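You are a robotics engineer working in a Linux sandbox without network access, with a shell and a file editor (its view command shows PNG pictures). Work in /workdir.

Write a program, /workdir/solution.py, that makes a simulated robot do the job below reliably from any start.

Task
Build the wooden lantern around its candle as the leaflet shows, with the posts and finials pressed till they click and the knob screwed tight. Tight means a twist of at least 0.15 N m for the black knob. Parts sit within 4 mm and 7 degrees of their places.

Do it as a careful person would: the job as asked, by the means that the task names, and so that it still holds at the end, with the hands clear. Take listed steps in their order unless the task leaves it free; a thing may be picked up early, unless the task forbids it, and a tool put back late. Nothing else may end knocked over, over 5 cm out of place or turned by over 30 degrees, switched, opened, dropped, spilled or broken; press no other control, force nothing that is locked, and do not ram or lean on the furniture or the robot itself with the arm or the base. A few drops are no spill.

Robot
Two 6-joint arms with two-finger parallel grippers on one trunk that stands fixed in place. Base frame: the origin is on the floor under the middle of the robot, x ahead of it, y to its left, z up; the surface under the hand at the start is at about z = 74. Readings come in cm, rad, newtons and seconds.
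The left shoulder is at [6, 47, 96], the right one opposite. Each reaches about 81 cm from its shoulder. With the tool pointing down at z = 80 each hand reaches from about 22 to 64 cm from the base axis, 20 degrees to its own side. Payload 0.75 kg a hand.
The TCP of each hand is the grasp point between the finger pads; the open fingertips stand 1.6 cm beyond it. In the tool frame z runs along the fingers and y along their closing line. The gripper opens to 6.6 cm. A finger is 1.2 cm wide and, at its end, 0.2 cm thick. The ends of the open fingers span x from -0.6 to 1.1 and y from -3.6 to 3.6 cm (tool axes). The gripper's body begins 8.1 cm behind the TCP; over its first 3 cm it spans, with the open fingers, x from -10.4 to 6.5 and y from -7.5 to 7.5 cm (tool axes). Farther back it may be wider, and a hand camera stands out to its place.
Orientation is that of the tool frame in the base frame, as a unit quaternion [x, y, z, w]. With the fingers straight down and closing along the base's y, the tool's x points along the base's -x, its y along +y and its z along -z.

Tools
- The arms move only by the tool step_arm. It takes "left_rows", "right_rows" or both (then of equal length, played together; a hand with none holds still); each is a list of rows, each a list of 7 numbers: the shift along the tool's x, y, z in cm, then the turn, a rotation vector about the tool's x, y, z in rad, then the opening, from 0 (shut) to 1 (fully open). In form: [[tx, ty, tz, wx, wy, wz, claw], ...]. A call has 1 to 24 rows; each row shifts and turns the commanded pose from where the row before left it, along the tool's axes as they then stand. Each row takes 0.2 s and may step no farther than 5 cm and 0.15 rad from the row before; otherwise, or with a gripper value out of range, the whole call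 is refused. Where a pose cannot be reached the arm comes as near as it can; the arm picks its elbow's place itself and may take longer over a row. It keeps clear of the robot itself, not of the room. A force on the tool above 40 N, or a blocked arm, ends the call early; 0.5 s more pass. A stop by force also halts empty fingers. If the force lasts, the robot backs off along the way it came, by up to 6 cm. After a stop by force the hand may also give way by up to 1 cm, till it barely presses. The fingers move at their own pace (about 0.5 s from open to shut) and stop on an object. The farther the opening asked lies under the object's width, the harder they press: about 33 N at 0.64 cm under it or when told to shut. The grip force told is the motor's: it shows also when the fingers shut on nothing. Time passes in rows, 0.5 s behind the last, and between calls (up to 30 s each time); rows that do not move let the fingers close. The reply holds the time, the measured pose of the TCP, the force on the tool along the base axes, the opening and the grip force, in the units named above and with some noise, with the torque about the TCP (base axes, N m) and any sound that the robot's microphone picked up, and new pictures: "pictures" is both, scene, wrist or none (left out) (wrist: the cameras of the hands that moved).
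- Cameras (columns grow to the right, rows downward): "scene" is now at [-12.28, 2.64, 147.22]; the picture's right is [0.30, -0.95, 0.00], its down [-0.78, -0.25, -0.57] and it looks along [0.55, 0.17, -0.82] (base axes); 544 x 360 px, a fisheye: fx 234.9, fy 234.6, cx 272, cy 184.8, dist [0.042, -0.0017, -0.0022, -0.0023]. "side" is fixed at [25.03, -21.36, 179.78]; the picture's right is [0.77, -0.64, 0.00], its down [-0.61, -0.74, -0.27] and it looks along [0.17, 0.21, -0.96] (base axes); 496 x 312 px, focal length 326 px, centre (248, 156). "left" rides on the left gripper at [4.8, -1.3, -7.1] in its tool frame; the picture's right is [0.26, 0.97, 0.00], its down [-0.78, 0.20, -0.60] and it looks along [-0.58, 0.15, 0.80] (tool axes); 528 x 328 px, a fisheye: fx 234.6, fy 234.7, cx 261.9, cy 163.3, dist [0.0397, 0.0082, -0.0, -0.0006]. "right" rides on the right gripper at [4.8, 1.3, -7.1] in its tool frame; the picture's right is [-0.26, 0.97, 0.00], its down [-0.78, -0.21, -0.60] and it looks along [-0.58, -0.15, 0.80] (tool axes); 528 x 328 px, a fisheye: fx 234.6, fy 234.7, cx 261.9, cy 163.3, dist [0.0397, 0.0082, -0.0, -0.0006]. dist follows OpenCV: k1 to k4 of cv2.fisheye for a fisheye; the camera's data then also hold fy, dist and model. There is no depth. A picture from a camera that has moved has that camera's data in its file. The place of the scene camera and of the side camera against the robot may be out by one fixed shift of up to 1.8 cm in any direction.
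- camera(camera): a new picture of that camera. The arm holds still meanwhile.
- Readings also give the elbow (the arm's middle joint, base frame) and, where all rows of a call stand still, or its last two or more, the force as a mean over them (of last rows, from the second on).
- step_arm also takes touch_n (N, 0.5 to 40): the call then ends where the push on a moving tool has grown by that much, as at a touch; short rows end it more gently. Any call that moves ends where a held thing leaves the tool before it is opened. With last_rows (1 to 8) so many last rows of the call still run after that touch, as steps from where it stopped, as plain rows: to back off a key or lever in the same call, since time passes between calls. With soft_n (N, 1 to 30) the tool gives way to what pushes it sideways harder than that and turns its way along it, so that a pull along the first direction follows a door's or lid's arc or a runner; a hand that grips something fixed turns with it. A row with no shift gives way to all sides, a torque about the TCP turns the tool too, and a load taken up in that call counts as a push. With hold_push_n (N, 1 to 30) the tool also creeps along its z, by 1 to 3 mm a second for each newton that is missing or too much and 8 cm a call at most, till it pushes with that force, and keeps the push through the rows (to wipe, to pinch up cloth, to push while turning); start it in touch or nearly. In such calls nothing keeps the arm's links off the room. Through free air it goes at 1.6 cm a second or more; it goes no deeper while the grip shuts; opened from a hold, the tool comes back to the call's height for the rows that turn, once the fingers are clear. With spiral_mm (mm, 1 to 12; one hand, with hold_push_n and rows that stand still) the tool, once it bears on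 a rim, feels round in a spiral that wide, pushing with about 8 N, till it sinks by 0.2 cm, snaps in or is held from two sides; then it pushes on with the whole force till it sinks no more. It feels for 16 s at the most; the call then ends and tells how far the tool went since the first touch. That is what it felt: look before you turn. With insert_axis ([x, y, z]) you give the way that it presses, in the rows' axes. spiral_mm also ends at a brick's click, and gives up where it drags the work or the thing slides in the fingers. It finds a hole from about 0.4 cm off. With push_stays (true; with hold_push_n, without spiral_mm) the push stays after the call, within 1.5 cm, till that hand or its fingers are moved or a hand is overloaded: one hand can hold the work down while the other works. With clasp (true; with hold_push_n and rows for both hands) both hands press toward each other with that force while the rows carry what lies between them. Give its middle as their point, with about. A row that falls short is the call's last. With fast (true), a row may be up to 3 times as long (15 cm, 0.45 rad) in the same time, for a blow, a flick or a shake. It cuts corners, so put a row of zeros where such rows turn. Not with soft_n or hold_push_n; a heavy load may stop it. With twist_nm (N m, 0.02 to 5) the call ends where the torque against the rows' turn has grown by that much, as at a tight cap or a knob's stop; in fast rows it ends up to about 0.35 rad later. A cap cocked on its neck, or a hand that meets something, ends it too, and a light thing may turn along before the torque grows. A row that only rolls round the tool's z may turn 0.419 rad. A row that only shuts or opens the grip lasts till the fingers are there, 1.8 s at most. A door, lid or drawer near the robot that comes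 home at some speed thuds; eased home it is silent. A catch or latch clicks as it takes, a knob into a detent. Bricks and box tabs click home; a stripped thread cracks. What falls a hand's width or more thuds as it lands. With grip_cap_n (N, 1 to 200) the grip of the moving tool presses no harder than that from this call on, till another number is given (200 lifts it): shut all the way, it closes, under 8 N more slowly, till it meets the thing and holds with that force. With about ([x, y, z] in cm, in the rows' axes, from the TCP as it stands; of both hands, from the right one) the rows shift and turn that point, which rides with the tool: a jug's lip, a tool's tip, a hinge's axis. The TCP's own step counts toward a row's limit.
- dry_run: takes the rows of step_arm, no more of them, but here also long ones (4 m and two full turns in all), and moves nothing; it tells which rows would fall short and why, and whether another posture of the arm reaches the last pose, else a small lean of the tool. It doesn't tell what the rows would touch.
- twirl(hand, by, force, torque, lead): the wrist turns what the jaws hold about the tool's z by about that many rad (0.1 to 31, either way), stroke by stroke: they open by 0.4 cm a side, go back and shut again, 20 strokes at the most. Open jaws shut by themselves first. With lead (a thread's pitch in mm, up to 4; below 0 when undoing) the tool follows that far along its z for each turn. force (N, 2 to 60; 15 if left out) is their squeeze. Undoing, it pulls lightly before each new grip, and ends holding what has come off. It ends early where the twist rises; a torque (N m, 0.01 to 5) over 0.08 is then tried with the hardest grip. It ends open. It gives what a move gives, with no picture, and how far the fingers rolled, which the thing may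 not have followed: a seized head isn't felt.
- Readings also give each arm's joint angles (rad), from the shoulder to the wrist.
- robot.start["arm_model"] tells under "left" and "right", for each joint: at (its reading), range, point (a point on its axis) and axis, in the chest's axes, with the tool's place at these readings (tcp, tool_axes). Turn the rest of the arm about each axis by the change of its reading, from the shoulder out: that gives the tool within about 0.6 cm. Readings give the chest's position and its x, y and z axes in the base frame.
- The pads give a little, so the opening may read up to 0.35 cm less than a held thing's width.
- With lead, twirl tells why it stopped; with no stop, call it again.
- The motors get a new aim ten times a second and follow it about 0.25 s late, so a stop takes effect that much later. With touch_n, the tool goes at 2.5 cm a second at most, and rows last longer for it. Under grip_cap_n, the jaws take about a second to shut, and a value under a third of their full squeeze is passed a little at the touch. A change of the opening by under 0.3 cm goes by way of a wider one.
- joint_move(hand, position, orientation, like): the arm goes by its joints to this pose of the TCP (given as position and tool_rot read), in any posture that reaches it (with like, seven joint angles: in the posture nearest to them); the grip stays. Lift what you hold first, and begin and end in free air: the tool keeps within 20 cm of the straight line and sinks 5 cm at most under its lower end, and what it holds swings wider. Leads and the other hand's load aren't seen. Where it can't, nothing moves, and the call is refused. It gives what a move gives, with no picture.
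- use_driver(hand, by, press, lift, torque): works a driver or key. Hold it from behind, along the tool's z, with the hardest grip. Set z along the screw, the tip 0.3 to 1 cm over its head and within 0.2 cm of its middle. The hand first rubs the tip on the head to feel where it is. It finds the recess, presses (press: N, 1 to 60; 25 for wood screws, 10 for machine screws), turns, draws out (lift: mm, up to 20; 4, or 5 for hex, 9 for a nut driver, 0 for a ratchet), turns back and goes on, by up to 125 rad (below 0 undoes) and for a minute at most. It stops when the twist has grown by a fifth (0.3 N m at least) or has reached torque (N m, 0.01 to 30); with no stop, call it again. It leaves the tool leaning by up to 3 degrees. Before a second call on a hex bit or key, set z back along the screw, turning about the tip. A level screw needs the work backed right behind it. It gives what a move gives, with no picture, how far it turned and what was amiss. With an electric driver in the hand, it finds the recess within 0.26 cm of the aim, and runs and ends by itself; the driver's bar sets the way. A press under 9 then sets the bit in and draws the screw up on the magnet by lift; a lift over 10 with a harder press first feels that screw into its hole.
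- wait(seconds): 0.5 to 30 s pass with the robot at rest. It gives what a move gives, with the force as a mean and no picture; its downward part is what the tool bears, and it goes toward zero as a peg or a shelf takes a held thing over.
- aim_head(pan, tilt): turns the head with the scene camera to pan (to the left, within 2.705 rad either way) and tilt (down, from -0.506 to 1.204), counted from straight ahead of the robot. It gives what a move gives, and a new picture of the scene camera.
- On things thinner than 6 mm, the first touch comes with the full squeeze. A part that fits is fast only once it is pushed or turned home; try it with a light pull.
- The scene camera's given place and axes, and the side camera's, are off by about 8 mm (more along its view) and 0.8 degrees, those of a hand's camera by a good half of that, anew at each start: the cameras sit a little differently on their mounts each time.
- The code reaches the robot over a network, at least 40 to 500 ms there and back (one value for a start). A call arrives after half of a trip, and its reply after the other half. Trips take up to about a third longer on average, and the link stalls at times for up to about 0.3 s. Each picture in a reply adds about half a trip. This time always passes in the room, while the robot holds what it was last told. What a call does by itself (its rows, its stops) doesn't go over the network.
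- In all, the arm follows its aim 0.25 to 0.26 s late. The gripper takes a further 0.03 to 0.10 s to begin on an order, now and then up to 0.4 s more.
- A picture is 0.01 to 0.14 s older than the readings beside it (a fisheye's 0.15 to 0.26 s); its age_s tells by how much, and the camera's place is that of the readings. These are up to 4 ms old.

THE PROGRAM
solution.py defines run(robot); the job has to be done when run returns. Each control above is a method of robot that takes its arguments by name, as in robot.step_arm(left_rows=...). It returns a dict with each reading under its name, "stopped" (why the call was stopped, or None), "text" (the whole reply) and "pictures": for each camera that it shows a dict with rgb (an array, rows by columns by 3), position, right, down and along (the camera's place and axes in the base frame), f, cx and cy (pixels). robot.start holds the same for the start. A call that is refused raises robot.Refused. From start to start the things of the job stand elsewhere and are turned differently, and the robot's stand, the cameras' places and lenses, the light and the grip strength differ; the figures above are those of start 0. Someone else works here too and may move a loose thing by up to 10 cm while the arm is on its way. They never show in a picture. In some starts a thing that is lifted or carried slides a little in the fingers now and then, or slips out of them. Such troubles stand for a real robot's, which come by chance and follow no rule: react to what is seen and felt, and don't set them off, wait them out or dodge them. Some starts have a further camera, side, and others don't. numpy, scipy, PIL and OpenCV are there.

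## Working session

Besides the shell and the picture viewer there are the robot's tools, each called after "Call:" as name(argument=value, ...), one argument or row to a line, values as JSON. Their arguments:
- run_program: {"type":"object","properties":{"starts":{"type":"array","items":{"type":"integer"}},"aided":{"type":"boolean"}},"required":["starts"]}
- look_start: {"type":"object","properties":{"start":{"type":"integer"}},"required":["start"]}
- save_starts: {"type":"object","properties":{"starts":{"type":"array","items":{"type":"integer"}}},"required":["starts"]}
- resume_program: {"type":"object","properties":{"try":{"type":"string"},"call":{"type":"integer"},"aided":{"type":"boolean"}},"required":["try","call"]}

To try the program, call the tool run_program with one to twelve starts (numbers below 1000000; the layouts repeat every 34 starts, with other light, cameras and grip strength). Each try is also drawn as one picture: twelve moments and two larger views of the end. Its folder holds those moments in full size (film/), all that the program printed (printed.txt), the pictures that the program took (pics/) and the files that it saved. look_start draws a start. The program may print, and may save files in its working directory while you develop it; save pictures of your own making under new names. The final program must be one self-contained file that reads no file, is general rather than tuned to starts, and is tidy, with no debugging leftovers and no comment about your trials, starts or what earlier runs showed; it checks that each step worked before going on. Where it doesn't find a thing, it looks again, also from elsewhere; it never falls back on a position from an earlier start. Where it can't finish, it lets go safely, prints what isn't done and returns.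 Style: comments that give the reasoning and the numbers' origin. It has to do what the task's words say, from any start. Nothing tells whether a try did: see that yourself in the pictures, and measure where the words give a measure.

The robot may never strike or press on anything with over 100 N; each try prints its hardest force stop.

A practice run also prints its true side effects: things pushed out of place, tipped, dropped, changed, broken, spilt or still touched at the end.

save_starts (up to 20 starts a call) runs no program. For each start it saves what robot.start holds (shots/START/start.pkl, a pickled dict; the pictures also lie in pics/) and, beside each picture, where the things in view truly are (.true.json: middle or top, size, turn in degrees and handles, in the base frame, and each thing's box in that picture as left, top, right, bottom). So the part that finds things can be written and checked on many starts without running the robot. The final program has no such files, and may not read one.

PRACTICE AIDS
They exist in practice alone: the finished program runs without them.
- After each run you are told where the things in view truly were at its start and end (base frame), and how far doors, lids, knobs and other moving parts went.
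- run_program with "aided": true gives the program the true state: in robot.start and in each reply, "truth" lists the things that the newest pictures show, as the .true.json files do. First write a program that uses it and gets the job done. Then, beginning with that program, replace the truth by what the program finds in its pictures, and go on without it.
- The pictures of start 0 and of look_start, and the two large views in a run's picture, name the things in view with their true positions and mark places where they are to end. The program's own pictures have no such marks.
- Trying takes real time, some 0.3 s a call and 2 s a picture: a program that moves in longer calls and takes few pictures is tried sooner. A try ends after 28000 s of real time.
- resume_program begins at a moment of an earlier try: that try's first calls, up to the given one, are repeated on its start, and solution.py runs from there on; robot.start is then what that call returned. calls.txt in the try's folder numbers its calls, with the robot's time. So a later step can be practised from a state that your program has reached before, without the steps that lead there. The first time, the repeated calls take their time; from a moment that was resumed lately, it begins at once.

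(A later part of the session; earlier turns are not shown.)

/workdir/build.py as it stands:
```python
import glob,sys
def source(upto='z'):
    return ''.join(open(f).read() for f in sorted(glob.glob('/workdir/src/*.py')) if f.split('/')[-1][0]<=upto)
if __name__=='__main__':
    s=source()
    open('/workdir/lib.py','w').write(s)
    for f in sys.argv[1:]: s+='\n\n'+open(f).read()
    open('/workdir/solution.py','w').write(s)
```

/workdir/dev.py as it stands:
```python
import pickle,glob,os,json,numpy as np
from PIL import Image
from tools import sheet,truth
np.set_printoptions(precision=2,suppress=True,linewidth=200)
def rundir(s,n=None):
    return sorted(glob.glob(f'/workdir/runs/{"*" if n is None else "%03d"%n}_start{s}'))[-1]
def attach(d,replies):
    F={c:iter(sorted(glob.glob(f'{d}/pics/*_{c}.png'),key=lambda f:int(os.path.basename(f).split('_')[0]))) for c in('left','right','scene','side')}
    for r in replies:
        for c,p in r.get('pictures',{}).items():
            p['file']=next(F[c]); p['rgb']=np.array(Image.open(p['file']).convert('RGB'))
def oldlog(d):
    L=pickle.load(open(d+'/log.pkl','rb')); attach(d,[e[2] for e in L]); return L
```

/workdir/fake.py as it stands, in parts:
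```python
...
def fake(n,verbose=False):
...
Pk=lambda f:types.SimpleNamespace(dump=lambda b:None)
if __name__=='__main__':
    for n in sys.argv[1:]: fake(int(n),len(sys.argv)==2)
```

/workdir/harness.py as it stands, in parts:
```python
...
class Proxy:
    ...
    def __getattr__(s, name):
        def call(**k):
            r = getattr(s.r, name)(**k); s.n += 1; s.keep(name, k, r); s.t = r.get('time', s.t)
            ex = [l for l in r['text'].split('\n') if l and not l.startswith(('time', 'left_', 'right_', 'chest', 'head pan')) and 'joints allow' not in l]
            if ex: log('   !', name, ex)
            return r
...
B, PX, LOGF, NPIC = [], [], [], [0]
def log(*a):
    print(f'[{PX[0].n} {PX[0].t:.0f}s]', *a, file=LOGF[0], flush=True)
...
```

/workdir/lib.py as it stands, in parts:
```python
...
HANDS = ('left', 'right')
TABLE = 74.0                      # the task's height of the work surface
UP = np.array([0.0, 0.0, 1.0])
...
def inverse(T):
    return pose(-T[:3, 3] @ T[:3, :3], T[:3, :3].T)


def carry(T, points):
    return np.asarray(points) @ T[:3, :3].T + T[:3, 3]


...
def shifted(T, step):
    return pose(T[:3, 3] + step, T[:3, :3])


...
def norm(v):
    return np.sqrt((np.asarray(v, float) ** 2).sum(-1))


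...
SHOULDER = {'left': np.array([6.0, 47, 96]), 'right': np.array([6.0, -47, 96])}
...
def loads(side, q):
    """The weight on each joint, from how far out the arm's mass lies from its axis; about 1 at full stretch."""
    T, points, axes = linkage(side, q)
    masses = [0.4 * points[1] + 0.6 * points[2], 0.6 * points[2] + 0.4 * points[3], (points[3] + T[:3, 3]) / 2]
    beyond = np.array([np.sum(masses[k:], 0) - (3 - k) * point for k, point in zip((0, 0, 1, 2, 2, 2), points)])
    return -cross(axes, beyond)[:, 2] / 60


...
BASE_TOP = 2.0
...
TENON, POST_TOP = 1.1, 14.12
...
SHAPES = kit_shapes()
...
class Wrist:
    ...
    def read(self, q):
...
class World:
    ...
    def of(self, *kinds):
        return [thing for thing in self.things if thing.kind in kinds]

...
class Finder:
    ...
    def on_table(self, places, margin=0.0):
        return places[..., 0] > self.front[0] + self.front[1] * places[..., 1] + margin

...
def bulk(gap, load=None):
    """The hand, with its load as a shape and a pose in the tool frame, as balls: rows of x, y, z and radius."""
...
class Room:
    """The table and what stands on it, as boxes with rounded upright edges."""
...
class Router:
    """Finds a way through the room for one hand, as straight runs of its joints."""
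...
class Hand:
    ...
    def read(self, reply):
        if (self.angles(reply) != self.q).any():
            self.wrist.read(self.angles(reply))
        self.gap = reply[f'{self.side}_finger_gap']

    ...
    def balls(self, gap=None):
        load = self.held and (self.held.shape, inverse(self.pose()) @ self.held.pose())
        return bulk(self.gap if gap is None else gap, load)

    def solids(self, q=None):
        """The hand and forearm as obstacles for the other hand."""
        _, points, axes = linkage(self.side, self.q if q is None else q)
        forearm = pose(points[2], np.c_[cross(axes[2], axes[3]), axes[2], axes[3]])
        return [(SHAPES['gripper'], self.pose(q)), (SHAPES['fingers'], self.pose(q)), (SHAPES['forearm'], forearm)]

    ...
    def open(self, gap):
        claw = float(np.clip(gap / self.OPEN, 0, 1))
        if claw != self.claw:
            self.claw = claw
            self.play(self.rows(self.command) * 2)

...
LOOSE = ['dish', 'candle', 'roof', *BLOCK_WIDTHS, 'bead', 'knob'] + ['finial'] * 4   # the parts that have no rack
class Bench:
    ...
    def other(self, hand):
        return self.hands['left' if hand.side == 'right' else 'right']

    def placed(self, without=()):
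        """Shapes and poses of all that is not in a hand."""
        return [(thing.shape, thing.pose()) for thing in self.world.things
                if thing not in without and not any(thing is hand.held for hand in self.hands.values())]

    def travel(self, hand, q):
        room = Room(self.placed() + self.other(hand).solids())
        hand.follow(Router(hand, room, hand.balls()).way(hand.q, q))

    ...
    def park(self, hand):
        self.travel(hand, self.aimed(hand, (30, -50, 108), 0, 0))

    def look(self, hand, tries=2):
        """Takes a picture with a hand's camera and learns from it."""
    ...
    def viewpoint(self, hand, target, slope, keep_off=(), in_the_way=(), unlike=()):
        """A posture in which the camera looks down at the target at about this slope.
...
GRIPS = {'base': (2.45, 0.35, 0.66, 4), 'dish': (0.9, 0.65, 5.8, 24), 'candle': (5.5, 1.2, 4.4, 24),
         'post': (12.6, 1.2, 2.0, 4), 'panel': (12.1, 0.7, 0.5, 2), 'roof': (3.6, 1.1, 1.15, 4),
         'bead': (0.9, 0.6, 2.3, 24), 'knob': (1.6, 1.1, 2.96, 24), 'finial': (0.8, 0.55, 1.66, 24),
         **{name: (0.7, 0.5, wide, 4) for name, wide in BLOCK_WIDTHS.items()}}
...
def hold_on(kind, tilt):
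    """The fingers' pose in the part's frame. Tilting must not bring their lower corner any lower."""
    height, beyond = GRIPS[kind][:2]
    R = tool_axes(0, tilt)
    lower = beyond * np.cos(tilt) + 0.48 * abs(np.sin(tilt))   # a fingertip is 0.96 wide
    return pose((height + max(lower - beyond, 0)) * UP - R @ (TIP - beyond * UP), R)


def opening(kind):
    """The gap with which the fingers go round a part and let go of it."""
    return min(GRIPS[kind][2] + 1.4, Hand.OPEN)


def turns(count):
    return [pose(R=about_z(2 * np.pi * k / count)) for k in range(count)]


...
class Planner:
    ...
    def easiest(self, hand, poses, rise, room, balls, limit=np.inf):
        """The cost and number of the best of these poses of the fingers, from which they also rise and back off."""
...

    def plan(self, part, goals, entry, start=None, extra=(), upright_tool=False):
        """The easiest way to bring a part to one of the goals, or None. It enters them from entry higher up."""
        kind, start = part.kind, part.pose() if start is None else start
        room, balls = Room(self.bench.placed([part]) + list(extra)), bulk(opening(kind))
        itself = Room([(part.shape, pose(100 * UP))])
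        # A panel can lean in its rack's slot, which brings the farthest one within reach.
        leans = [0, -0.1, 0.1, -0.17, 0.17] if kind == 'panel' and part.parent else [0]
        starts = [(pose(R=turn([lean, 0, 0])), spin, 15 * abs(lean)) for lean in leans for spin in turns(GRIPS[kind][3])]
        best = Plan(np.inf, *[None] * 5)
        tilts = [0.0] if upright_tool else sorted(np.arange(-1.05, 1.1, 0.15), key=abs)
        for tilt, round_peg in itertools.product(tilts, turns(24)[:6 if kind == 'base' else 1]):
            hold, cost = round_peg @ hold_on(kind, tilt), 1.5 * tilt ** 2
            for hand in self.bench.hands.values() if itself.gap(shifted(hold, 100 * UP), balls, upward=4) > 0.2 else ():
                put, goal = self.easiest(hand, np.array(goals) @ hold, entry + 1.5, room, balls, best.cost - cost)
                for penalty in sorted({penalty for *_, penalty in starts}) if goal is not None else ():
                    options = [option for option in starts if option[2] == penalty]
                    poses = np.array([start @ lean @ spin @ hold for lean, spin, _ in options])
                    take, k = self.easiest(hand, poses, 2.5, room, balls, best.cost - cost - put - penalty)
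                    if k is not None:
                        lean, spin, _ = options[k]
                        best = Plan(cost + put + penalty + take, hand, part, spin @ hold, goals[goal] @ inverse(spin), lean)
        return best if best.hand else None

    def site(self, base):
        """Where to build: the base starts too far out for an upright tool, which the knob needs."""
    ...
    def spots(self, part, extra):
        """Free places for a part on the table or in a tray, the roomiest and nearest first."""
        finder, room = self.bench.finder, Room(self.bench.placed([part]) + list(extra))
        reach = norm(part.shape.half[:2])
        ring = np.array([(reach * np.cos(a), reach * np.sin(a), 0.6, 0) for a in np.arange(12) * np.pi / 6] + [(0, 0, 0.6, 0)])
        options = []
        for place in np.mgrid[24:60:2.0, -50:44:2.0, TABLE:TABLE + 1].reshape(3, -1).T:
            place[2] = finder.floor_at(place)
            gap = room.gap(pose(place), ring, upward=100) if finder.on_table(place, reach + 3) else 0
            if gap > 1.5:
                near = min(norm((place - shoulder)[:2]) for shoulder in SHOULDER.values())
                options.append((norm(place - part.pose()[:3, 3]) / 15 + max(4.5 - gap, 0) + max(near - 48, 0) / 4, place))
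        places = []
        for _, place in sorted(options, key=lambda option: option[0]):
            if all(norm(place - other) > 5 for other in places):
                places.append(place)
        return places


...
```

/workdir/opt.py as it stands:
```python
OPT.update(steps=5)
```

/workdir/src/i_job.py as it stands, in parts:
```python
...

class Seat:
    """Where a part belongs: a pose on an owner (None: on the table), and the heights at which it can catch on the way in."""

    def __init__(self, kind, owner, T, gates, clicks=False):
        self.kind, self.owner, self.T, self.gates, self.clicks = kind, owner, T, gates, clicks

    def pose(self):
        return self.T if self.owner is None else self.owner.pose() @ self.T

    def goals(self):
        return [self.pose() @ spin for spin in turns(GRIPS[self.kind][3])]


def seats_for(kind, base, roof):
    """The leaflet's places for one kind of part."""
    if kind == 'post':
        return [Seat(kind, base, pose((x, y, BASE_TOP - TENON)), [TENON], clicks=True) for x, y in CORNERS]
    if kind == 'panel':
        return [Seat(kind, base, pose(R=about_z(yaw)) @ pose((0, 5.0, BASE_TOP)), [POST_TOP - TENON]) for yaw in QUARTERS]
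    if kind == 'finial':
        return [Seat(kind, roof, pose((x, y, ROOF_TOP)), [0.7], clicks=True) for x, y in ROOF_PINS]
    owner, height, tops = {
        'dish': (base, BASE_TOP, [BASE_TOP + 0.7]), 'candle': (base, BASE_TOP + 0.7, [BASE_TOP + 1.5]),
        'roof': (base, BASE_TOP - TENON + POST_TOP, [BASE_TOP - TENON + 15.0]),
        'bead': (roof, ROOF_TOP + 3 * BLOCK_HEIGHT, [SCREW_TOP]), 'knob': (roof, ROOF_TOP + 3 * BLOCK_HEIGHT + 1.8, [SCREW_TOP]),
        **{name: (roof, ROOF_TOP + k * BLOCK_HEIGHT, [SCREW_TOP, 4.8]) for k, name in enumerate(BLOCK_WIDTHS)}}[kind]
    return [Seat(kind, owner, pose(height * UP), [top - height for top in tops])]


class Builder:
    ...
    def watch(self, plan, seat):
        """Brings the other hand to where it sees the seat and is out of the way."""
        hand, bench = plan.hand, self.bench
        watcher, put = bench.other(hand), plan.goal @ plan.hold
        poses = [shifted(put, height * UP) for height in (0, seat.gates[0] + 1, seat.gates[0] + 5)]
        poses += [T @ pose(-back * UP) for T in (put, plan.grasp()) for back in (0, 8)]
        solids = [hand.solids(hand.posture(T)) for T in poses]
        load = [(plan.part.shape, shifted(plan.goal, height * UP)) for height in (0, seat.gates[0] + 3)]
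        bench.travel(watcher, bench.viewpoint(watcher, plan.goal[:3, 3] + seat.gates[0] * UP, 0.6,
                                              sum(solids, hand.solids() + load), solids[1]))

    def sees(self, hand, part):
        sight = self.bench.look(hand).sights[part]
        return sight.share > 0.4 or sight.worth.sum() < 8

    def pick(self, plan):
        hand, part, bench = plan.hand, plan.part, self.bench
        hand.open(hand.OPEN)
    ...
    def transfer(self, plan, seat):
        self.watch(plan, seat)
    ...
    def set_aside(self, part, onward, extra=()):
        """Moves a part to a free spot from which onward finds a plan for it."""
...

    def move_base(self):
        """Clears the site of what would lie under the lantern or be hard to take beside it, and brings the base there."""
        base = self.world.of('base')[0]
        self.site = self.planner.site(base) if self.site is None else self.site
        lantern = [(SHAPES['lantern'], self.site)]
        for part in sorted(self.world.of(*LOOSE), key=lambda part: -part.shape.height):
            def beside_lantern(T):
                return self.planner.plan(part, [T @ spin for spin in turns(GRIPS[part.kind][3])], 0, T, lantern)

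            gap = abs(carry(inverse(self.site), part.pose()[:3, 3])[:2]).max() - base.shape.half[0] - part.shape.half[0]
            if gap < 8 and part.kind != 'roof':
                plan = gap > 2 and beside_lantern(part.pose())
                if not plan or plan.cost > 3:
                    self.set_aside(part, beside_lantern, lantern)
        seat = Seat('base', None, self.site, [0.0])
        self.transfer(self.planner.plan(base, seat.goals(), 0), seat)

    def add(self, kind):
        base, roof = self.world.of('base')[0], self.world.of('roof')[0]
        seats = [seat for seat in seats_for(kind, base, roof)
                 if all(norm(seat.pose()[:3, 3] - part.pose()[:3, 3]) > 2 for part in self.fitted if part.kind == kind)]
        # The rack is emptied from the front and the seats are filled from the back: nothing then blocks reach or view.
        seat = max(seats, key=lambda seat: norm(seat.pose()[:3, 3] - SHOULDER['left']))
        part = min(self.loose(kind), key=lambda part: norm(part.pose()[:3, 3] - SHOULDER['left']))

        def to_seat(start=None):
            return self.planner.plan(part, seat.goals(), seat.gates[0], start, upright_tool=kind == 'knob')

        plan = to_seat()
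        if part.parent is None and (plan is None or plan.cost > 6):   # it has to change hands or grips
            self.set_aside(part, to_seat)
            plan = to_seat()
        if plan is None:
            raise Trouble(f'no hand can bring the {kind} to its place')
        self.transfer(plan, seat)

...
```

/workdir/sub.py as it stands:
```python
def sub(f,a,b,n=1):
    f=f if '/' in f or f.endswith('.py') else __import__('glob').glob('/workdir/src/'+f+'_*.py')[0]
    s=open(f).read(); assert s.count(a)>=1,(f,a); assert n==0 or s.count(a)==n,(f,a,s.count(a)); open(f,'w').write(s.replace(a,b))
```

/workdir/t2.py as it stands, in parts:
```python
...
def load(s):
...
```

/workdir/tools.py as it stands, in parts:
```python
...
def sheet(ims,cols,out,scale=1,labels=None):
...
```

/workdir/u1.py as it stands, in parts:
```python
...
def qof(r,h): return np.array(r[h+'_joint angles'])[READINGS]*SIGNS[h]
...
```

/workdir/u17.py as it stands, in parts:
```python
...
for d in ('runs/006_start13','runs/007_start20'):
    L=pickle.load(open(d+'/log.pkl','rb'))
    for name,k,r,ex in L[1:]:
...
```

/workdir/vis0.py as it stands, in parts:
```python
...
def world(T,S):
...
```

```bash
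cd /workdir; export OMP_NUM_THREADS=1 OPENBLAS_NUM_THREADS=1; python - <<'E'
from sub import sub
s=open('src/i_job.py').read()
a=s.index('    def move_base'); b=s.index('    def add(self')
s=s[:a]+'''    def make_room(self, part):
        """Sets a part aside if it would lie under the lantern, or be hard to bring to its seat once that stands."""
        early, base = part.kind in ('dish', 'candle'), SHAPES['base']
        standing = [(base if early else SHAPES['lantern'], self.site)]
        seats = seats_for(part.kind, Spot(self.site), Spot(shifted(self.site, ROOF_HEIGHT * UP)))
        seat = max(seats, key=lambda seat: norm(seat.pose()[:3, 3] - SHOULDER['left']))

        def onward(start):
            return self.planner.plan(part, seat.goals(), seat.gates[0], start, standing, upright_tool=part.kind == 'knob')

        gap = abs(carry(inverse(self.site), part.pose()[:3, 3])[:2]).max() - base.half[0] - part.shape.half[0]
        if gap < 2 or (gap < 12 or part.kind == 'knob') and getattr(onward(part.pose()), 'cost', np.inf) > 4:
            self.set_aside(part, onward, [(SHAPES['lantern'], self.site)])

    def move_base(self):
        base = self.world.of('base')[0]
        self.site = self.planner.site(base) if self.site is None else self.site
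        for part in sorted(self.world.of(*LOOSE), key=lambda part: -part.shape.height):
            if part.kind != 'roof':
                self.make_room(part)
        seat = Seat('base', None, self.site, [0.0])
        self.transfer(self.planner.plan(base, seat.goals(), 0), seat)

'''+s[b:]
open('src/i_job.py','w').write(s)
sub('i','''class Seat:''','''ROOF_HEIGHT = BASE_TOP - TENON + POST_TOP


class Spot:
    """Stands in for a thing that is yet to be put there."""

    def __init__(self, T):
        self.T = T

    def pose(self):
        return self.T


class Seat:''')
sub('i',"(base, BASE_TOP - TENON + POST_TOP, [","(base, ROOF_HEIGHT, [")
sub('h',"room, balls = Room(self.bench.placed([part]) + list(extra)), bulk(opening(kind))","placed, balls = self.bench.placed([part]), bulk(opening(kind))\n        room, crowded = Room(placed), Room(placed + list(extra))")
sub('h',"self.easiest(hand, poses, 2.5, room,","self.easiest(hand, poses, 2.5, crowded,")
sub('h',"            hold, cost = round_peg @ hold_on(kind, tilt), 1.5 * tilt ** 2\n","            # Tilted back, the camera is right over the part and sees nothing of a tall one's lower end.\n            hold, cost = round_peg @ hold_on(kind, tilt), 1.5 * tilt ** 2 + max(-tilt, 0) * GRIPS[kind][0] / 8\n")
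E
(python fake.py 0 1 2 3 4 5 > /tmp/a.txt &  python fake.py 6 7 8 9 10 11 > /tmp/b.txt; wait; cat /tmp/a.txt /tmp/b.txt)
```

```text
0 FAILED ['base'] Trouble('there is no place to set the knob aside') site [30.  2.] t 8 cpu 6 pics 0 moves 0 hard: 
1 FAILED ['base'] Trouble('there is no place to set the knob aside') site [40. 10.] t 8 cpu 6 pics 0 moves 0 hard: 
2 FAILED ['base'] Trouble('there is no place to set the knob aside') site [36.  5.] t 8 cpu 3 pics 0 moves 0 hard: 
3 FAILED ['base'] Trouble('there is no place to set the knob aside') site [34.  4.] t 8 cpu 4 pics 0 moves 0 hard: 
4 FAILED ['base'] Trouble('the left hand finds no place to look from') site [40. -7.] t 8 cpu 4 pics 0 moves 1 hard: kno:r:3.0
5 ok site [32.  4.] t 1028 cpu 76 pics 325 moves 23 hard: fin:r:4.3
6 FAILED ['base'] Trouble('there is no place to set the knob aside') site [36. -4.] t 8 cpu 5 pics 0 moves 0 hard: 
7 FAILED ['base'] Trouble('the left hand finds no place to look from') site [36. -4.] t 8 cpu 1 pics 0 moves 1 hard: 
8 FAILED ['base'] Trouble('there is no place to set the knob aside') site [31.  4.] t 8 cpu 4 pics 0 moves 0 hard: 
9 FAILED ['base'] Trouble('the right hand finds no place to look from') site [40. 10.] t 81 cpu 12 pics 14 moves 3 hard: med:l:3.0
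10 FAILED ['base'] Trouble('there is no place to set the knob aside') site [35.  4.] t 8 cpu 5 pics 0 moves 0 hard: 
11 FAILED ['finial'] Trouble('the right hand has no clear way') site [31.  4.] t 927 cpu 72 pics 285 moves 22 hard: med:r:3.0 sma:r:2.6 fin:r:5.2
```

```bash
cd /workdir; export OMP_NUM_THREADS=1 OPENBLAS_NUM_THREADS=1; cat > u19.py <<'E'
import sys
exec(open('fake.py').read().replace("if __name__=='__main__':","if 0:"))
fake(int(sys.argv[1])); b=B[0]; part=b.world.of('knob')[0]; lantern=[(SHAPES['lantern'],b.site)]
seat=seats_for('knob', Spot(b.site), Spot(shifted(b.site, ROOF_HEIGHT * UP)))[0]
for p in b.planner.spots(part,lantern):
    if p[1]<5: continue
    plan=b.planner.plan(part,[pose(p)@s for s in turns(24)],0); l=b.planner.plan(part,seat.goals(),seat.gates[0],pose(p),lantern,True)
    print(p,plan and round(plan.cost,1),l and round(l.cost,1),norm((p-SHOULDER['left'])[:2]).round())
E
python u19.py 2
```

```text
2 FAILED ['base'] Trouble('there is no place to set the knob aside') site [36.  5.] t 8 cpu 5 pics 0 moves 0 hard: 
[42.  28.  74.5] 1.5 None 41.0
[40.  38.  74.5] 1.6 None 35.0
[50. 10. 74.] 0.9 None 57.0
[56. 12. 74.] 1.2 None 61.0
```

```bash
cd /workdir; export OMP_NUM_THREADS=1 OPENBLAS_NUM_THREADS=1; python - <<'E'
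from sub import sub
sub('h',"start=None, extra=(), upright_tool=False):","start=None, later=None):")
sub('h',"""        placed, balls = self.bench.placed([part]), bulk(opening(kind))
        room, crowded = Room(placed), Room(placed + list(extra))""","""        room, balls = Room(self.bench.placed([part])), bulk(opening(kind))
        at_start, at_goal = (room, room) if later is None else (Room(later), Room([(SHAPES['base'], pose())]))""")
sub('h',"entry + 1.5, room, balls","entry + 1.5, at_goal, balls")
sub('h',"2.5, crowded,","2.5, at_start,")
sub('h',"tilts = [0.0] if upright_tool else sorted(np.arange(-1.05, 1.1, 0.15), key=abs)","twirled = kind == 'knob' and entry > 0   # that turns it about the tool's own axis\n        tilts = [0.0] if twirled else sorted(np.arange(-1.05, 1.1, 0.15), key=abs)")
sub('h',"reach = norm(part.shape.half[:2])","reach = part.shape.half[0] if GRIPS[part.kind][3] > 4 else norm(part.shape.half[:2])")
sub('h',"np.mgrid[24:60:2.0, -50:44:2.0, TABLE:TABLE + 1]","np.mgrid[22:60:1.5, -50:46:2.0, TABLE:TABLE + 1]")
sub('h',"finder.on_table(place, reach + 3) else 0\n            if gap > 1.5:","finder.on_table(place, reach + 2) else 0\n            if gap > 1.0:")
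sub('i',"""        standing = [(base if early else SHAPES['lantern'], self.site)]
""","""        gone = self.world.of('base') if early else self.world.of('base', 'post', 'panel', 'roof', 'candle', 'dish')
        standing = self.bench.placed([part, *gone]) + [(base if early else SHAPES['lantern'], self.site)]
""")
sub('i',"start, standing, upright_tool=part.kind == 'knob')","start, standing)")
sub('i',"start, upright_tool=kind == 'knob')","start)")
sub('i','''        bench.travel(watcher, bench.viewpoint(watcher, plan.goal[:3, 3] + seat.gates[0] * UP, 0.6,
                                              sum(solids, hand.solids() + load), solids[1]))
''','''        keep_off = sum(solids, hand.solids() + load)
        if seat.owner is not None:
            bench.travel(watcher, bench.viewpoint(watcher, plan.goal[:3, 3] + seat.gates[0] * UP, 0.6, keep_off, solids[1]))
        elif Router(watcher, Room(keep_off), watcher.balls()).gap(watcher.q) < 4:
            bench.park(watcher)
''')
sub('i','''        bench.look(hand)
        bench.look(bench.other(hand))

    def transfer''','''        bench.look(hand)
        if seat.owner is not None:
            bench.look(bench.other(hand))

    def transfer''')
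E
(python fake.py 0 1 2 3 4 5 > /tmp/a.txt &  python fake.py 6 7 8 9 10 11 > /tmp/b.txt; wait; cat /tmp/a.txt /tmp/b.txt)
```

```text
0 FAILED ['dish'] Trouble('the left hand has no clear way') site [30.  2.] t 75 cpu 15 pics 12 moves 3 hard: 
1 FAILED ['base'] Trouble('there is no place to set the large block aside') site [40. 10.] t 62 cpu 10 pics 12 moves 2 hard: 
2 ok site [36.  5.] t 1106 cpu 139 pics 334 moves 27 hard: dis:r:4.3 fin:l:3.1 fin:l:2.9 fin:r:6.0
3 FAILED ['large block'] ValueError('min() iterable argument is empty') site [34.  4.] t 616 cpu 41 pics 178 moves 14 hard: 
4 FAILED ['panel'] Trouble('no hand can bring the panel to its place') site [40. -7.] t 385 cpu 28 pics 108 moves 10 hard: kno:r:3.0 pos:r:5.2 pos:l:3.1
5 ok site [32.  4.] t 959 cpu 67 pics 310 moves 22 hard: med:r:3.3 fin:r:4.3
6 FAILED ['base'] Trouble('there is no place to set the knob aside') site [36. -4.] t 8 cpu 12 pics 0 moves 0 hard: 
7 FAILED ['panel'] Trouble('the left hand has no clear way') site [36. -4.] t 427 cpu 41 pics 114 moves 12 hard: pan:l:6.4
8 ok site [31.  4.] t 1076 cpu 90 pics 322 moves 25 hard: fin:l:4.1 fin:r:4.6
9 FAILED ['dish'] Trouble('there is no place to set the dish aside') site [40. 10.] t 153 cpu 23 pics 30 moves 5 hard: lar:l:4.1
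10 FAILED ['finial'] Trouble('there is no place to set the finial aside') site [35.  4.] t 861 cpu 87 pics 276 moves 20 hard: kno:l:2.7
11 ok site [31.  4.] t 996 cpu 63 pics 310 moves 23 hard: med:r:3.0 sma:r:2.6
```

```bash
cd /workdir; echo "OPT.update(steps=6)" > opt.py; python build.py harness.py
```

```text
(no output)
```

Call:
run_program(
  starts=[39],
  aided=true,
)

```text
start 39: the program ran to its end; ended at 163 s after 68 calls; force stops 0; side effects: none; picture: runs/011_start39/film.png
truly, at the start (base frame, cm): lantern base middle [54.9, 1.0, 75.3], turned 11.0 degrees; candle dish middle [48.6, -35.3, 75.2], turned 93.0 degrees; battery candle middle [56.8, -34.4, 78.9], turned -153.0 degrees; cross panel middle [38.5, 36.9, 80.9], turned -93.0 degrees; cross panel middle [43.7, 36.6, 80.9], turned -93.0 degrees; cross panel middle [48.9, 36.3, 80.9], turned -93.0 degrees; cross panel middle [54.1, 36.0, 80.9], turned -93.0 degrees; roof plate middle [52.8, -19.4, 79.6], turned -178.0 degrees; large roof block middle [28.9, -4.3, 74.6], turned 148.0 degrees; medium roof block middle [41.7, -3.4, 74.6], turned -158.0 degrees; small roof block middle [33.5, -38.8, 75.1], turned 25.0 degrees; white bead middle [31.5, 42.7, 75.4], turned -122.0 degrees; corner post middle [37.8, 23.9, 82.0], turned -93.0 degrees; corner post middle [43.0, 23.6, 82.0], turned -93.0 degrees; corner post middle [48.2, 23.3, 82.0], turned -93.0 degrees; corner post middle [53.4, 23.0, 82.0], turned -93.0 degrees
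truly, at the end (base frame, cm): lantern base middle [44.1, 0.8, 76.1], turned 29.0 degrees; candle dish middle [48.6, -35.3, 75.2], turned 93.0 degrees; battery candle middle [56.8, -34.4, 78.9], turned -153.0 degrees; cross panel middle [38.5, 36.9, 80.9], turned -93.0 degrees; cross panel middle [43.7, 36.6, 80.9], turned -93.0 degrees; cross panel middle [48.9, 36.3, 80.9], turned -93.0 degrees; cross panel middle [54.1, 36.0, 80.9], turned -93.0 degrees; roof plate middle [52.8, -19.4, 79.6], turned -178.0 degrees; large roof block middle [39.6, -22.2, 75.1], turned -180.0 degrees; medium roof block middle [41.5, -3.5, 74.6], turned -158.0 degrees; small roof block middle [33.5, -38.8, 75.1], turned 25.0 degrees; white bead middle [31.5, 42.7, 75.4], turned -122.0 degrees; corner post middle [37.8, 23.9, 82.0], turned -93.0 degrees; corner post middle [43.0, 23.6, 82.0], turned -93.0 degrees; corner post middle [48.2, 23.3, 82.0], turned -93.0 degrees; corner post middle [53.4, 23.0, 82.0], turned -93.0 degrees
FAILED ['base'] Trouble('the left arm was stopped: stopped in row 13 (left hand): the held thing left the tool; the commanded pose is now the measured one')
calls 68 pics 25 cpu 27 left 5
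```

```bash
cd /workdir; d=$(ls -d runs/*_start39 | tail -1); echo $d; grep -v "camera \['taken" $d/log.txt | cut -c1-220  | tail -150
```

```text
runs/011_start39
[0 0s] ===== survey cpu 1
[9 25s] look l 0.77   LOW stic 0.13/37
[11 30s] look l 0.90  
[13 34s] look l 0.78   LOW stic 0.05/39
[15 40s] look l 0.85   LOW tray 0.24/32
[17 44s] look l 0.86  
[21 57s] look r 0.86  
[23 62s] look r 0.76  
[25 66s] look r 0.65  
[27 72s] look r 0.71   LOW stic 0.21/55
[29 78s] look r 0.77   LOW stic 0.09/33
[31 82s] look r 0.83   LOW tray 0.00/18
[33 88s] look r 0.77  
[35 92s] look r 0.95  
[35 92s] found 12 of 12 [('can', 57.2, -34.4), ('roo', 53.2, -19.5), ('fin', 32.8, -11.4), ('fin', 37.2, -11.5), ('dis', 48.9, -35.2), ('fin', 32.9, -22.6), ('med', 42.1, -3.2), ('lar', 29.3, -4.2), ('sma', 33.8, -38.7),
[35 92s] ===== base cpu 19
[35 92s] plan large block right cost 1.4 tilt 0.00 lean 0.00 [29.27 -4.22 74.01] -> [ 40.  -22.   74.5] q [-0.02  0.89  0.16] [-0.02  0.73 -0.84]
[37 110s] look r 0.86 larg 1.00/101 off [  0.12  -0.11 -11.14]
[39 113s] look r 0.87 larg 0.96/104 off [ 0.4   0.06 -2.55]
[41 116s] look r 0.83 larg 0.89/101 off [-0.13  0.06 -0.14]
[43 118s] look r 0.83 larg 0.91/98 off [-0.16 -0.07  0.01]
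[45 120s] look r 0.85 larg 0.91/99 off [-0.01 -0.07  0.01]
[46 122s] shut 5.69
[48 124s] look r 0.88 larg 0.92/89  inhand [-0.   -0.03 -0.59]
[50 130s] look r 0.86 larg 0.71/89 miss [ 0.17 -0.06  1.63] [-15.  -3.   0.] inhand [-0.06  0.01  1.12]
[52 134s] lower to -0.20: above 0.23
[55 138s] look r 0.92 larg 0.95/104 off [ 0.05  0.01 -3.73]
[55 138s] plan base left cost 1.4 tilt 0.60 lean 0.00 [55.44  1.03 74.  ] -> [32.  4. 74.] q [ 0.19  0.57 -0.27] [ 0.61  1.23 -2.02]
[58 146s] look l 0.79 base 0.86/155 off [ -0.13  -0.33 -11.09] LOW tray 0.09/23
[61 151s] look l 0.87 base 0.93/111 off [ 0.11 -0.17 -2.96] LOW tray 0.24/17
[63 153s] look l 0.92 base 0.93/92 off [-0.01 -0.12 -0.05]
[64 155s] shut 0.71
[66 158s] look l 0.94 base 0.97/71  inhand [-0.    0.01 -0.9 ]
[67 162s]    ! step_arm ['stopped in row 13 (left hand): the held thing left the tool; the commanded pose is now the measured one']
[68 163s] Traceback (most recent call last):
  File "solution.py", line 1830, in run
    try: b.build()
         ~~~~~~~^^
  File "solution.py", line 1746, in build
    self.step(self.todo[0])
    ~~~~~~~~~^^^^^^^^^^^^^^
  File "solution.py", line 1791, in new
    r = old(*a, **k)
  File "solution.py", line 1740, in step
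    self.move_base()
    ~~~~~~~~~~~~~~^^
  File "solution.py", line 1715, in move_base
    self.transfer(self.planner.plan(base, seat.goals(), 0), seat)
    ~~~~~~~~~~~~~^^^^^^^^^^^^^^^^^^^^^^^^^^^^^^^^^^^^^^^^^^^^^^^^
  File "solution.py", line 1791, in new
    r = old(*a, **k)
  File "solution.py", line 1678, in transfer
    self.fit(plan, seat)
    ~~~~~~~~^^^^^^^^^^^^
  File "solution.py", line 1634, in fit
    bench.travel(hand, hand.joints(goal @ inverse(part.local())))
    ~~~~~~~~~~~~^^^^^^^^^^^^^^^^^^^^^^^^^^^^^^^^^^^^^^^^^^^^^^^^^
  File "solution.py", line 1264, in travel
    hand.follow(Router(hand, room, hand.balls()).way(hand.q, q))
    ~~~~~~~~~~~^^^^^^^^^^^^^^^^^^^^^^^^^^^^^^^^^^^^^^^^^^^^^^^^^
  File "solution.py", line 1173, in follow
    reply = self.play(rows + self.rows(self.command) * rest)
  File "solution.py", line 1162, in play
    raise Trouble(f'the {self.side} arm was stopped: {reply["stopped"]}')
<run_path>.Trouble: the left arm was stopped: stopped in row 13 (left hand): the held thing left the tool; the commanded pose is now the measured one

[68 163s] ===== end cpu 27
```

```bash
cd /workdir; export OMP_NUM_THREADS=1 OPENBLAS_NUM_THREADS=1; cat > see.py <<'E'
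# see.py START[:RUN] call call ... [--raw] [--crop=x0,y0,x1,y1] [--sc=2] [--cols=2]: pictures with the fitted edges
import sys,pickle,glob,os,cv2,numpy as np
from PIL import Image
from tools import sheet
def rd(a):
    s,_,n=a.partition(':'); return sorted(glob.glob(f'/workdir/runs/{"%03d"%int(n) if n else "*"}_start{s}'))[-1]
def stream(f):
    f=open(f,'rb'); out=[]
    while True:
        try: out.append(pickle.load(f))
        except Exception: return out
def first(d): return int(open(d+'/log.txt').readline()[1:].split()[0])
def pics(d):
    L=stream(d+'/log.pkl'); n0=first(d); out={}
    for c in('left','right','scene','side'):
        F=sorted(glob.glob(f'{d}/pics/*_{c}.png'),key=lambda f:int(os.path.basename(f).split('_')[0])); use=[k for k,e in enumerate(L) if c in e[2]['pictures']]
        for k,f in zip(use[::-1],F[::-1]): out.setdefault(n0+k,{})[c]=f
    return L,n0,out
if __name__=='__main__':
    o=dict(a[2:].partition('=')[::2] for a in sys.argv if a.startswith('--')); A=[a for a in sys.argv[1:] if not a.startswith('--')]
    ims=[]; lab=[]; sc=float(o.get('sc',1.5))
    for a in A:
        if a[0]=='s' or a is A[0]: d=rd(a.lstrip('s')); L,n0,P=pics(d); D={e[0]:e for e in stream(d+'/dots.pkl')}; continue
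        n=int(a); f=list(P[n].values())[0]; im=np.array(Image.open(f).convert('RGB')); h,w=im.shape[:2]
        if 'gamma' in o: im=(255*(im/255)**float(o['gamma'])).astype(np.uint8)
        im=cv2.resize(im,None,fx=sc,fy=sc,interpolation=cv2.INTER_CUBIC)
        if n in D and 'raw' not in o:
            free=np.unpackbits(D[n][3])[:h*w].reshape(h,w); cs,_=cv2.findContours(cv2.resize(free,None,fx=sc,fy=sc,interpolation=0),cv2.RETR_LIST,cv2.CHAIN_APPROX_SIMPLE); cv2.drawContours(im,cs,-1,(90,90,255),1)
            for u,v,g in D[n][2]: cv2.circle(im,(int(((u+.5)*sc-.5)*16),int(((v+.5)*sc-.5)*16)),14,(0,255,255) if g else (255,0,0),-1,cv2.LINE_AA,4)
        if 'crop' in o: x0,y0,x1,y1=(int(float(v)*sc) for v in o['crop'].split(',')); im=im[y0:y1,x0:x1]
        ims.append(im); lab.append(n)
    sheet(ims,int(o.get('cols',2)),'/workdir/v/a.png',1,lab)
E
sed -i "s/if ex: log('   !', name, ex)/if ex and name != 'camera': log('   !', name, ex)/" harness.py
python see.py 39 43 48 63 66 --crop=110,0,420,230 --sc=2; python - <<'E'
from see import *
L=stream(rd('39')+'/log.pkl')
for k in (62,64,65,67): print(k,L[k][2]['text'][:420].replace('\n',' | '),'\n')
E
```

```text
62 time: 153.4 | left_position: [54.88, 1.8, 77.59] | left_tool_rot: [0.305, 0.909, -0.074, 0.275] | left_ft_force: [-4.2, 3.6, 1.9] | left_torque: [0.2, 0.06, 0.01] | left_finger_gap: 2.08 | left_finger_force: 0.1 | left_joint angles: [0.777, 1.012, 0.0, 0.99, -0.188, 0.579, 0.258] | left_elbow: [26.19, 27.0, 106.83] | right_position: [39.73, -21.46, 80.25] | right_tool_rot: [-0.688, 0.726, -0.007, 0.015] | right_ft_force: [2.9, 2.1, -3.8] |  

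64 time: 155.3 | left_position: [54.99, 1.84, 77.6] | left_tool_rot: [0.304, 0.908, -0.075, 0.276] | left_ft_force: [-0.8, 0.4, 5.0] | left_mean force: [-0.91, 0.61, 3.11] | left_torque: [0.2, 0.14, 0.04] | left_finger_gap: 0.71 | left_finger_force: 28.8 | left_joint angles: [0.775, 1.012, 0.0, 0.99, -0.188, 0.576, 0.257] | left_elbow: [26.19, 27.0, 106.83] | right_position: [39.74, -21.47, 80.26] | right_tool_rot: [-0.688, 0.726, -0.007, 0. 

65 time: 157.5 | left_position: [54.67, 2.19, 78.17] | left_tool_rot: [0.306, 0.912, -0.07, 0.265] | left_ft_force: [7.6, -7.9, -7.3] | left_torque: [-0.11, -0.18, -0.04] | left_finger_gap: 0.71 | left_finger_force: 29.2 | left_joint angles: [0.775, 0.993, 0.0, 0.998, -0.178, 0.609, 0.246] | left_elbow: [26.17, 26.98, 107.43] | right_position: [39.75, -21.46, 80.29] | right_tool_rot: [-0.688, 0.726, -0.007, 0.016] | right_ft_force: [1.1, 0.6 

67 time: 162.1 | left_position: [44.23, 1.29, 83.36] | left_tool_rot: [0.108, 0.977, -0.008, 0.183] | left_ft_force: [-4.7, 8.9, 1.1] | left_torque: [0.1, 0.07, 0.01] | left_finger_gap: 0.0 | left_finger_force: 22.8 | left_joint angles: [0.962, 0.824, 0.0, 1.086, -0.316, 0.993, 0.883] | left_elbow: [20.88, 25.81, 112.13] | right_position: [39.78, -21.45, 80.37] | right_tool_rot: [-0.688, 0.726, -0.008, 0.016] | right_ft_force: [-1.1, -0.8, - 
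```

View /workdir/v/a.png

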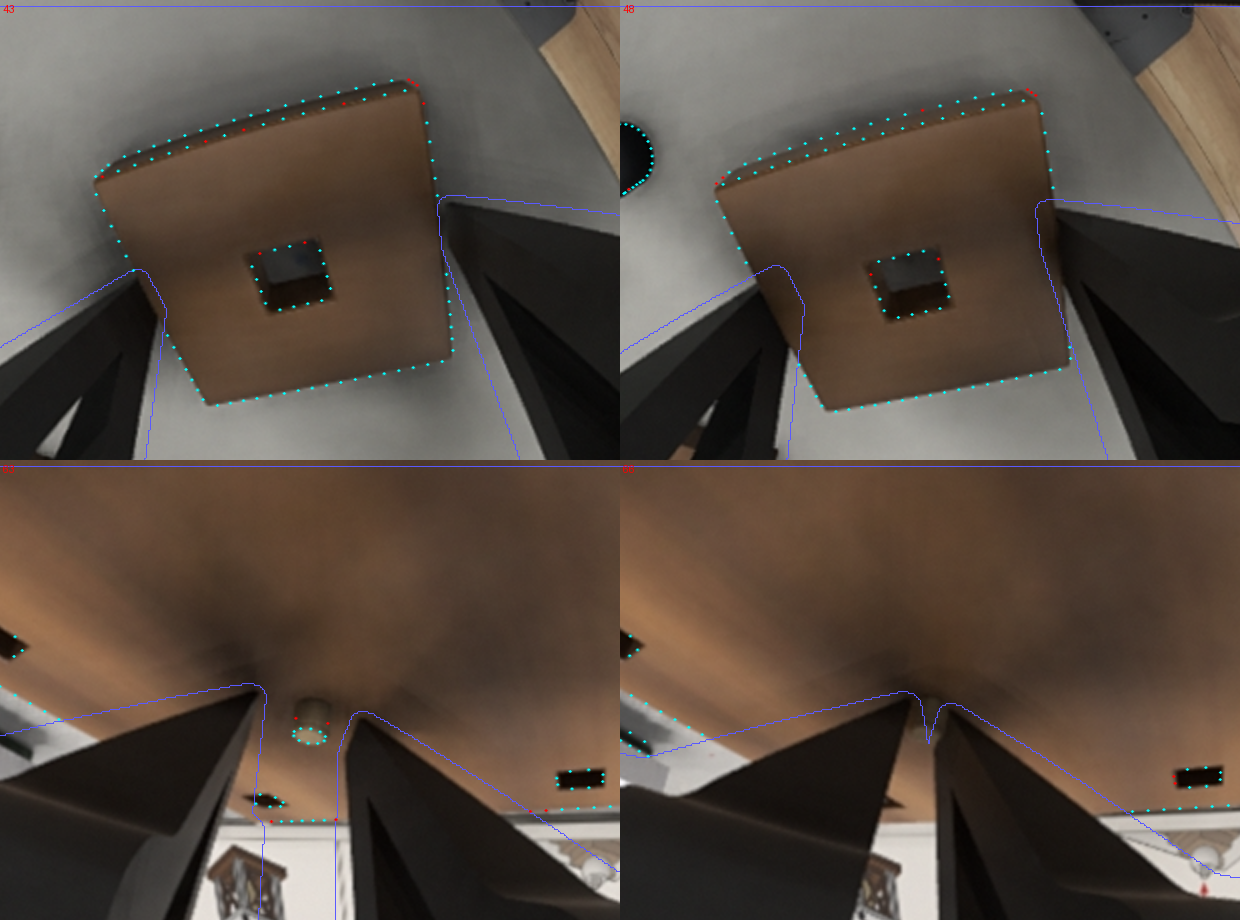

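```bash
cd /workdir; export OMP_NUM_THREADS=1 OPENBLAS_NUM_THREADS=1; cat > lag.py <<'E'
from u1 import *
from see import rd,stream
R=[]
for a in sys.argv[1:]:
    L=stream(rd(a)+'/log.pkl'); last={}
    for k,(name,kw,r,ex) in enumerate(L):
        if 'left_joint angles' not in r: continue
        for h in HANDS:
            q=qof(r,h)
            if h+'_rows' in kw and ex and not r['stopped'] and h in last:
                c,way,le,held=ex[h]; print(k,h[0],len(kw[h+'_rows']),'dq',((q-last[h])*1000).round().astype(int),'lag',((c-q)*1000).round().astype(int),way.astype(int),loads(h,q)[[1,2,4]],held or '')
            last[h]=q
E
python lag.py 39 | sed 's/  */ /g'
```

```text
3 l 16 dq [ 999 -488 496 0 -21 876] lag [ 1 -12 -7 0 2 -1] [ 1 -1 1 0 -1 1] [ 0.44 0.7 -0. ] 
4 r 20 dq [-1176 -656 667 -5 -23 -1051] lag [ -7 -17 2 -1 -6 -2] [-1 -1 1 -1 -1 -1] [ 0.45 0.7 -0. ] 
6 r 2 dq [-9 6 -6 5 5 7] lag [ -2 -2 -10 2 1 -1] [-1 1 -1 1 1 1] [ 0.45 0.7 -0. ] 
7 l 24 dq [-526 419 -213 2 -612 2025] lag [-227 170 -104 -2 -270 870] [-1 1 -1 0 -1 1] [1.05 0.76 0.07] 
8 l 13 dq [-223 176 -91 -5 -264 871] lag [ -4 -6 -13 3 -6 -1] [-1 1 -1 0 -1 1] [1.29 0.77 0.09] 
10 l 16 dq [ 51 -47 62 17 443 -1161] lag [ 3 -26 -3 -4 2 1] [ 1 -1 1 1 1 -1] [1.16 0.7 0.02] 
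12 l 13 dq [-348 80 -116 -31 -28 -965] lag [ -2 -7 -15 -1 1 -4] [-1 1 -1 -1 -1 -1] [1.27 0.71 0.03] 
14 l 21 dq [ 206 -335 405 -4 128 -1608] lag [ 8 -25 3 0 3 0] [ 1 -1 1 -1 1 -1] [ 0.8 0.67 -0. ] 
16 l 12 dq [ 690 -207 154 -2 255 905] lag [ 4 -14 -4 2 4 3] [ 1 -1 1 -1 1 1] [ 0.5 0.65 -0.03] 
18 l 9 dq [ 148 -91 -197 -1 101 3] lag [ 1 -12 -17 -1 0 5] [ 1 -1 -1 1 1 1] [ 0.43 0.7 -0. ] 
19 r 24 dq [ 536 407 -209 -5 -614 -2016] lag [ 235 183 -116 2 -279 -891] [ 1 1 -1 -1 -1 -1] [1.06 0.76 0.07] 
20 r 13 dq [ 232 183 -98 1 -278 -893] lag [ 3 0 -18 1 -1 2] [ 1 1 -1 -1 -1 -1] [1.3 0.78 0.09] 
22 r 14 dq [-485 -66 113 -8 -54 73] lag [ -2 -29 -2 -3 -2 8] [-1 -1 1 -1 -1 1] [1.21 0.77 0.09] 
24 r 12 dq [-285 -494 486 8 87 2] lag [ 1 -16 -1 -5 2 6] [-1 -1 1 1 1 1] [0.56 0.76 0.08] 
26 r 22 dq [1072 410 -454 -22 56 28] lag [ 3 -5 -16 0 -1 3] [ 1 1 -1 -1 1 1] [1.1 0.77 0.08] 
28 r 19 dq [-351 99 -73 5 318 1183] lag [ -3 -4 -13 3 -1 7] [-1 1 -1 1 1 1] [1.17 0.71 0.03] 
30 r 13 dq [ 351 95 -117 3 -18 1011] lag [ 1 -4 -21 1 1 4] [ 1 1 -1 1 -1 1] [1.3 0.72 0.04] 
32 r 20 dq [-201 -339 417 4 117 1593] lag [ -2 -19 2 0 0 9] [-1 -1 1 1 1 1] [0.82 0.67 0. ] 
34 r 12 dq [-663 -227 164 -5 250 -899] lag [ -3 -15 2 1 5 -2] [-1 -1 1 -1 1 -1] [ 0.5 0.65 -0.03] 
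36 r 24 dq [1014 868 -704 -6 -351 84] lag [ 3 -2 -19 1 -2 2] [ 1 1 -1 -1 -1 1] [1.55 0.65 0. ] 
38 r 9 dq [ 2 143 60 0 -183 -9] lag [ 1 -7 -7 1 -5 -2] [ 1 1 1 -1 -1 -1] [ 1.61 0.57 -0. ] 
40 r 6 dq [ 0 54 -12 -1 -58 6] lag [ -4 -5 -13 -1 -6 -1] [-1 1 -1 -1 -1 1] [1.64 0.56 0. ] 
42 r 3 dq [ -4 0 5 1 -10 -6] lag [-2 -5 -6 0 1 -3] [-1 1 1 1 -1 -1] [1.64 0.56 0. ] 
44 r 3 dq [ 0 0 0 0 7 -3] lag [ 3 -26 -4 0 2 -1] [ 1 -1 1 1 1 -1] [1.64 0.56 0. ] 
46 r 2 dq [ 2 0 3 -1 0 2] lag [ 1 -26 -7 1 2 -3] [ 1 -1 1 1 1 -1] [1.64 0.56 0. ] 
47 r 7 dq [ 0 -42 -1 0 52 -7] lag [ 1 -34 -16 1 3 4] [ 1 -1 -1 1 1 -1] [ 1.62 0.57 -0. ] large block
49 r 22 dq [-435 -176 338 -9 -178 -988] lag [ 2 -3 0 -2 -5 6] [-1 1 1 -1 -1 1] [1.39 0.5 0. ] large block
51 r 4 dq [ -3 19 16 17 -38 -18] lag [ 0 -4 -4 3 -3 -1] [-1 1 1 1 -1 -1] [1.39 0.49 0. ] large block
52 r 4 dq [ 0 10 2 0 -14 0] lag [ 0 1 -6 3 -5 -1] [-1 1 1 1 -1 -1] [1.4 0.48 0. ] large block
53 r 2 dq [ 0 2 0 0 -7 0] lag [ 0 -1 -6 3 2 -1] [-1 1 1 1 -1 -1] [1.4 0.48 0. ] large block
54 r 7 dq [ 0 -86 -9 0 99 -1] lag [ 0 -29 -13 3 3 0] [-1 -1 -1 1 1 -1] [1.36 0.53 0. ] 
56 l 24 dq [ -922 1039 -525 255 -1079 -398] lag [-10 2 -20 0 -13 -1] [-1 1 -1 1 -1 -1] [1.7 0.72 0.08] 
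57 l 3 dq [-12 12 -12 5 2 -9] lag [ 2 -10 -8 -5 -15 8] [-1 1 -1 1 -1 -1] [1.71 0.72 0.08] 
59 l 2 dq [ 0 0 0 -9 -10 12] lag [ 2 -10 -8 4 -5 -4] [-1 1 -1 1 -1 -1] [1.71 0.72 0.09] 
60 l 9 dq [ 24 258 -250 -26 1 47] lag [ 4 -11 -8 3 -5 -2] [ 1 1 -1 -1 1 1] [1.9 0.72 0.09] 
62 l 6 dq [ 7 108 -132 -11 19 13] lag [ 5 -11 -7 3 -7 1] [ 1 1 -1 -1 1 1] [1.96 0.73 0.09] 
64 l 2 dq [ 2 0 0 0 -3 1] lag [ 3 -11 -7 3 -4 0] [ 1 1 -1 -1 1 1] [1.96 0.73 0.09] 
65 l 7 dq [ 0 -19 8 -10 33 11] lag [ 3 -52 -9 0 3 4] [ 1 -1 1 -1 1 1] [1.96 0.73 0.08] base
```

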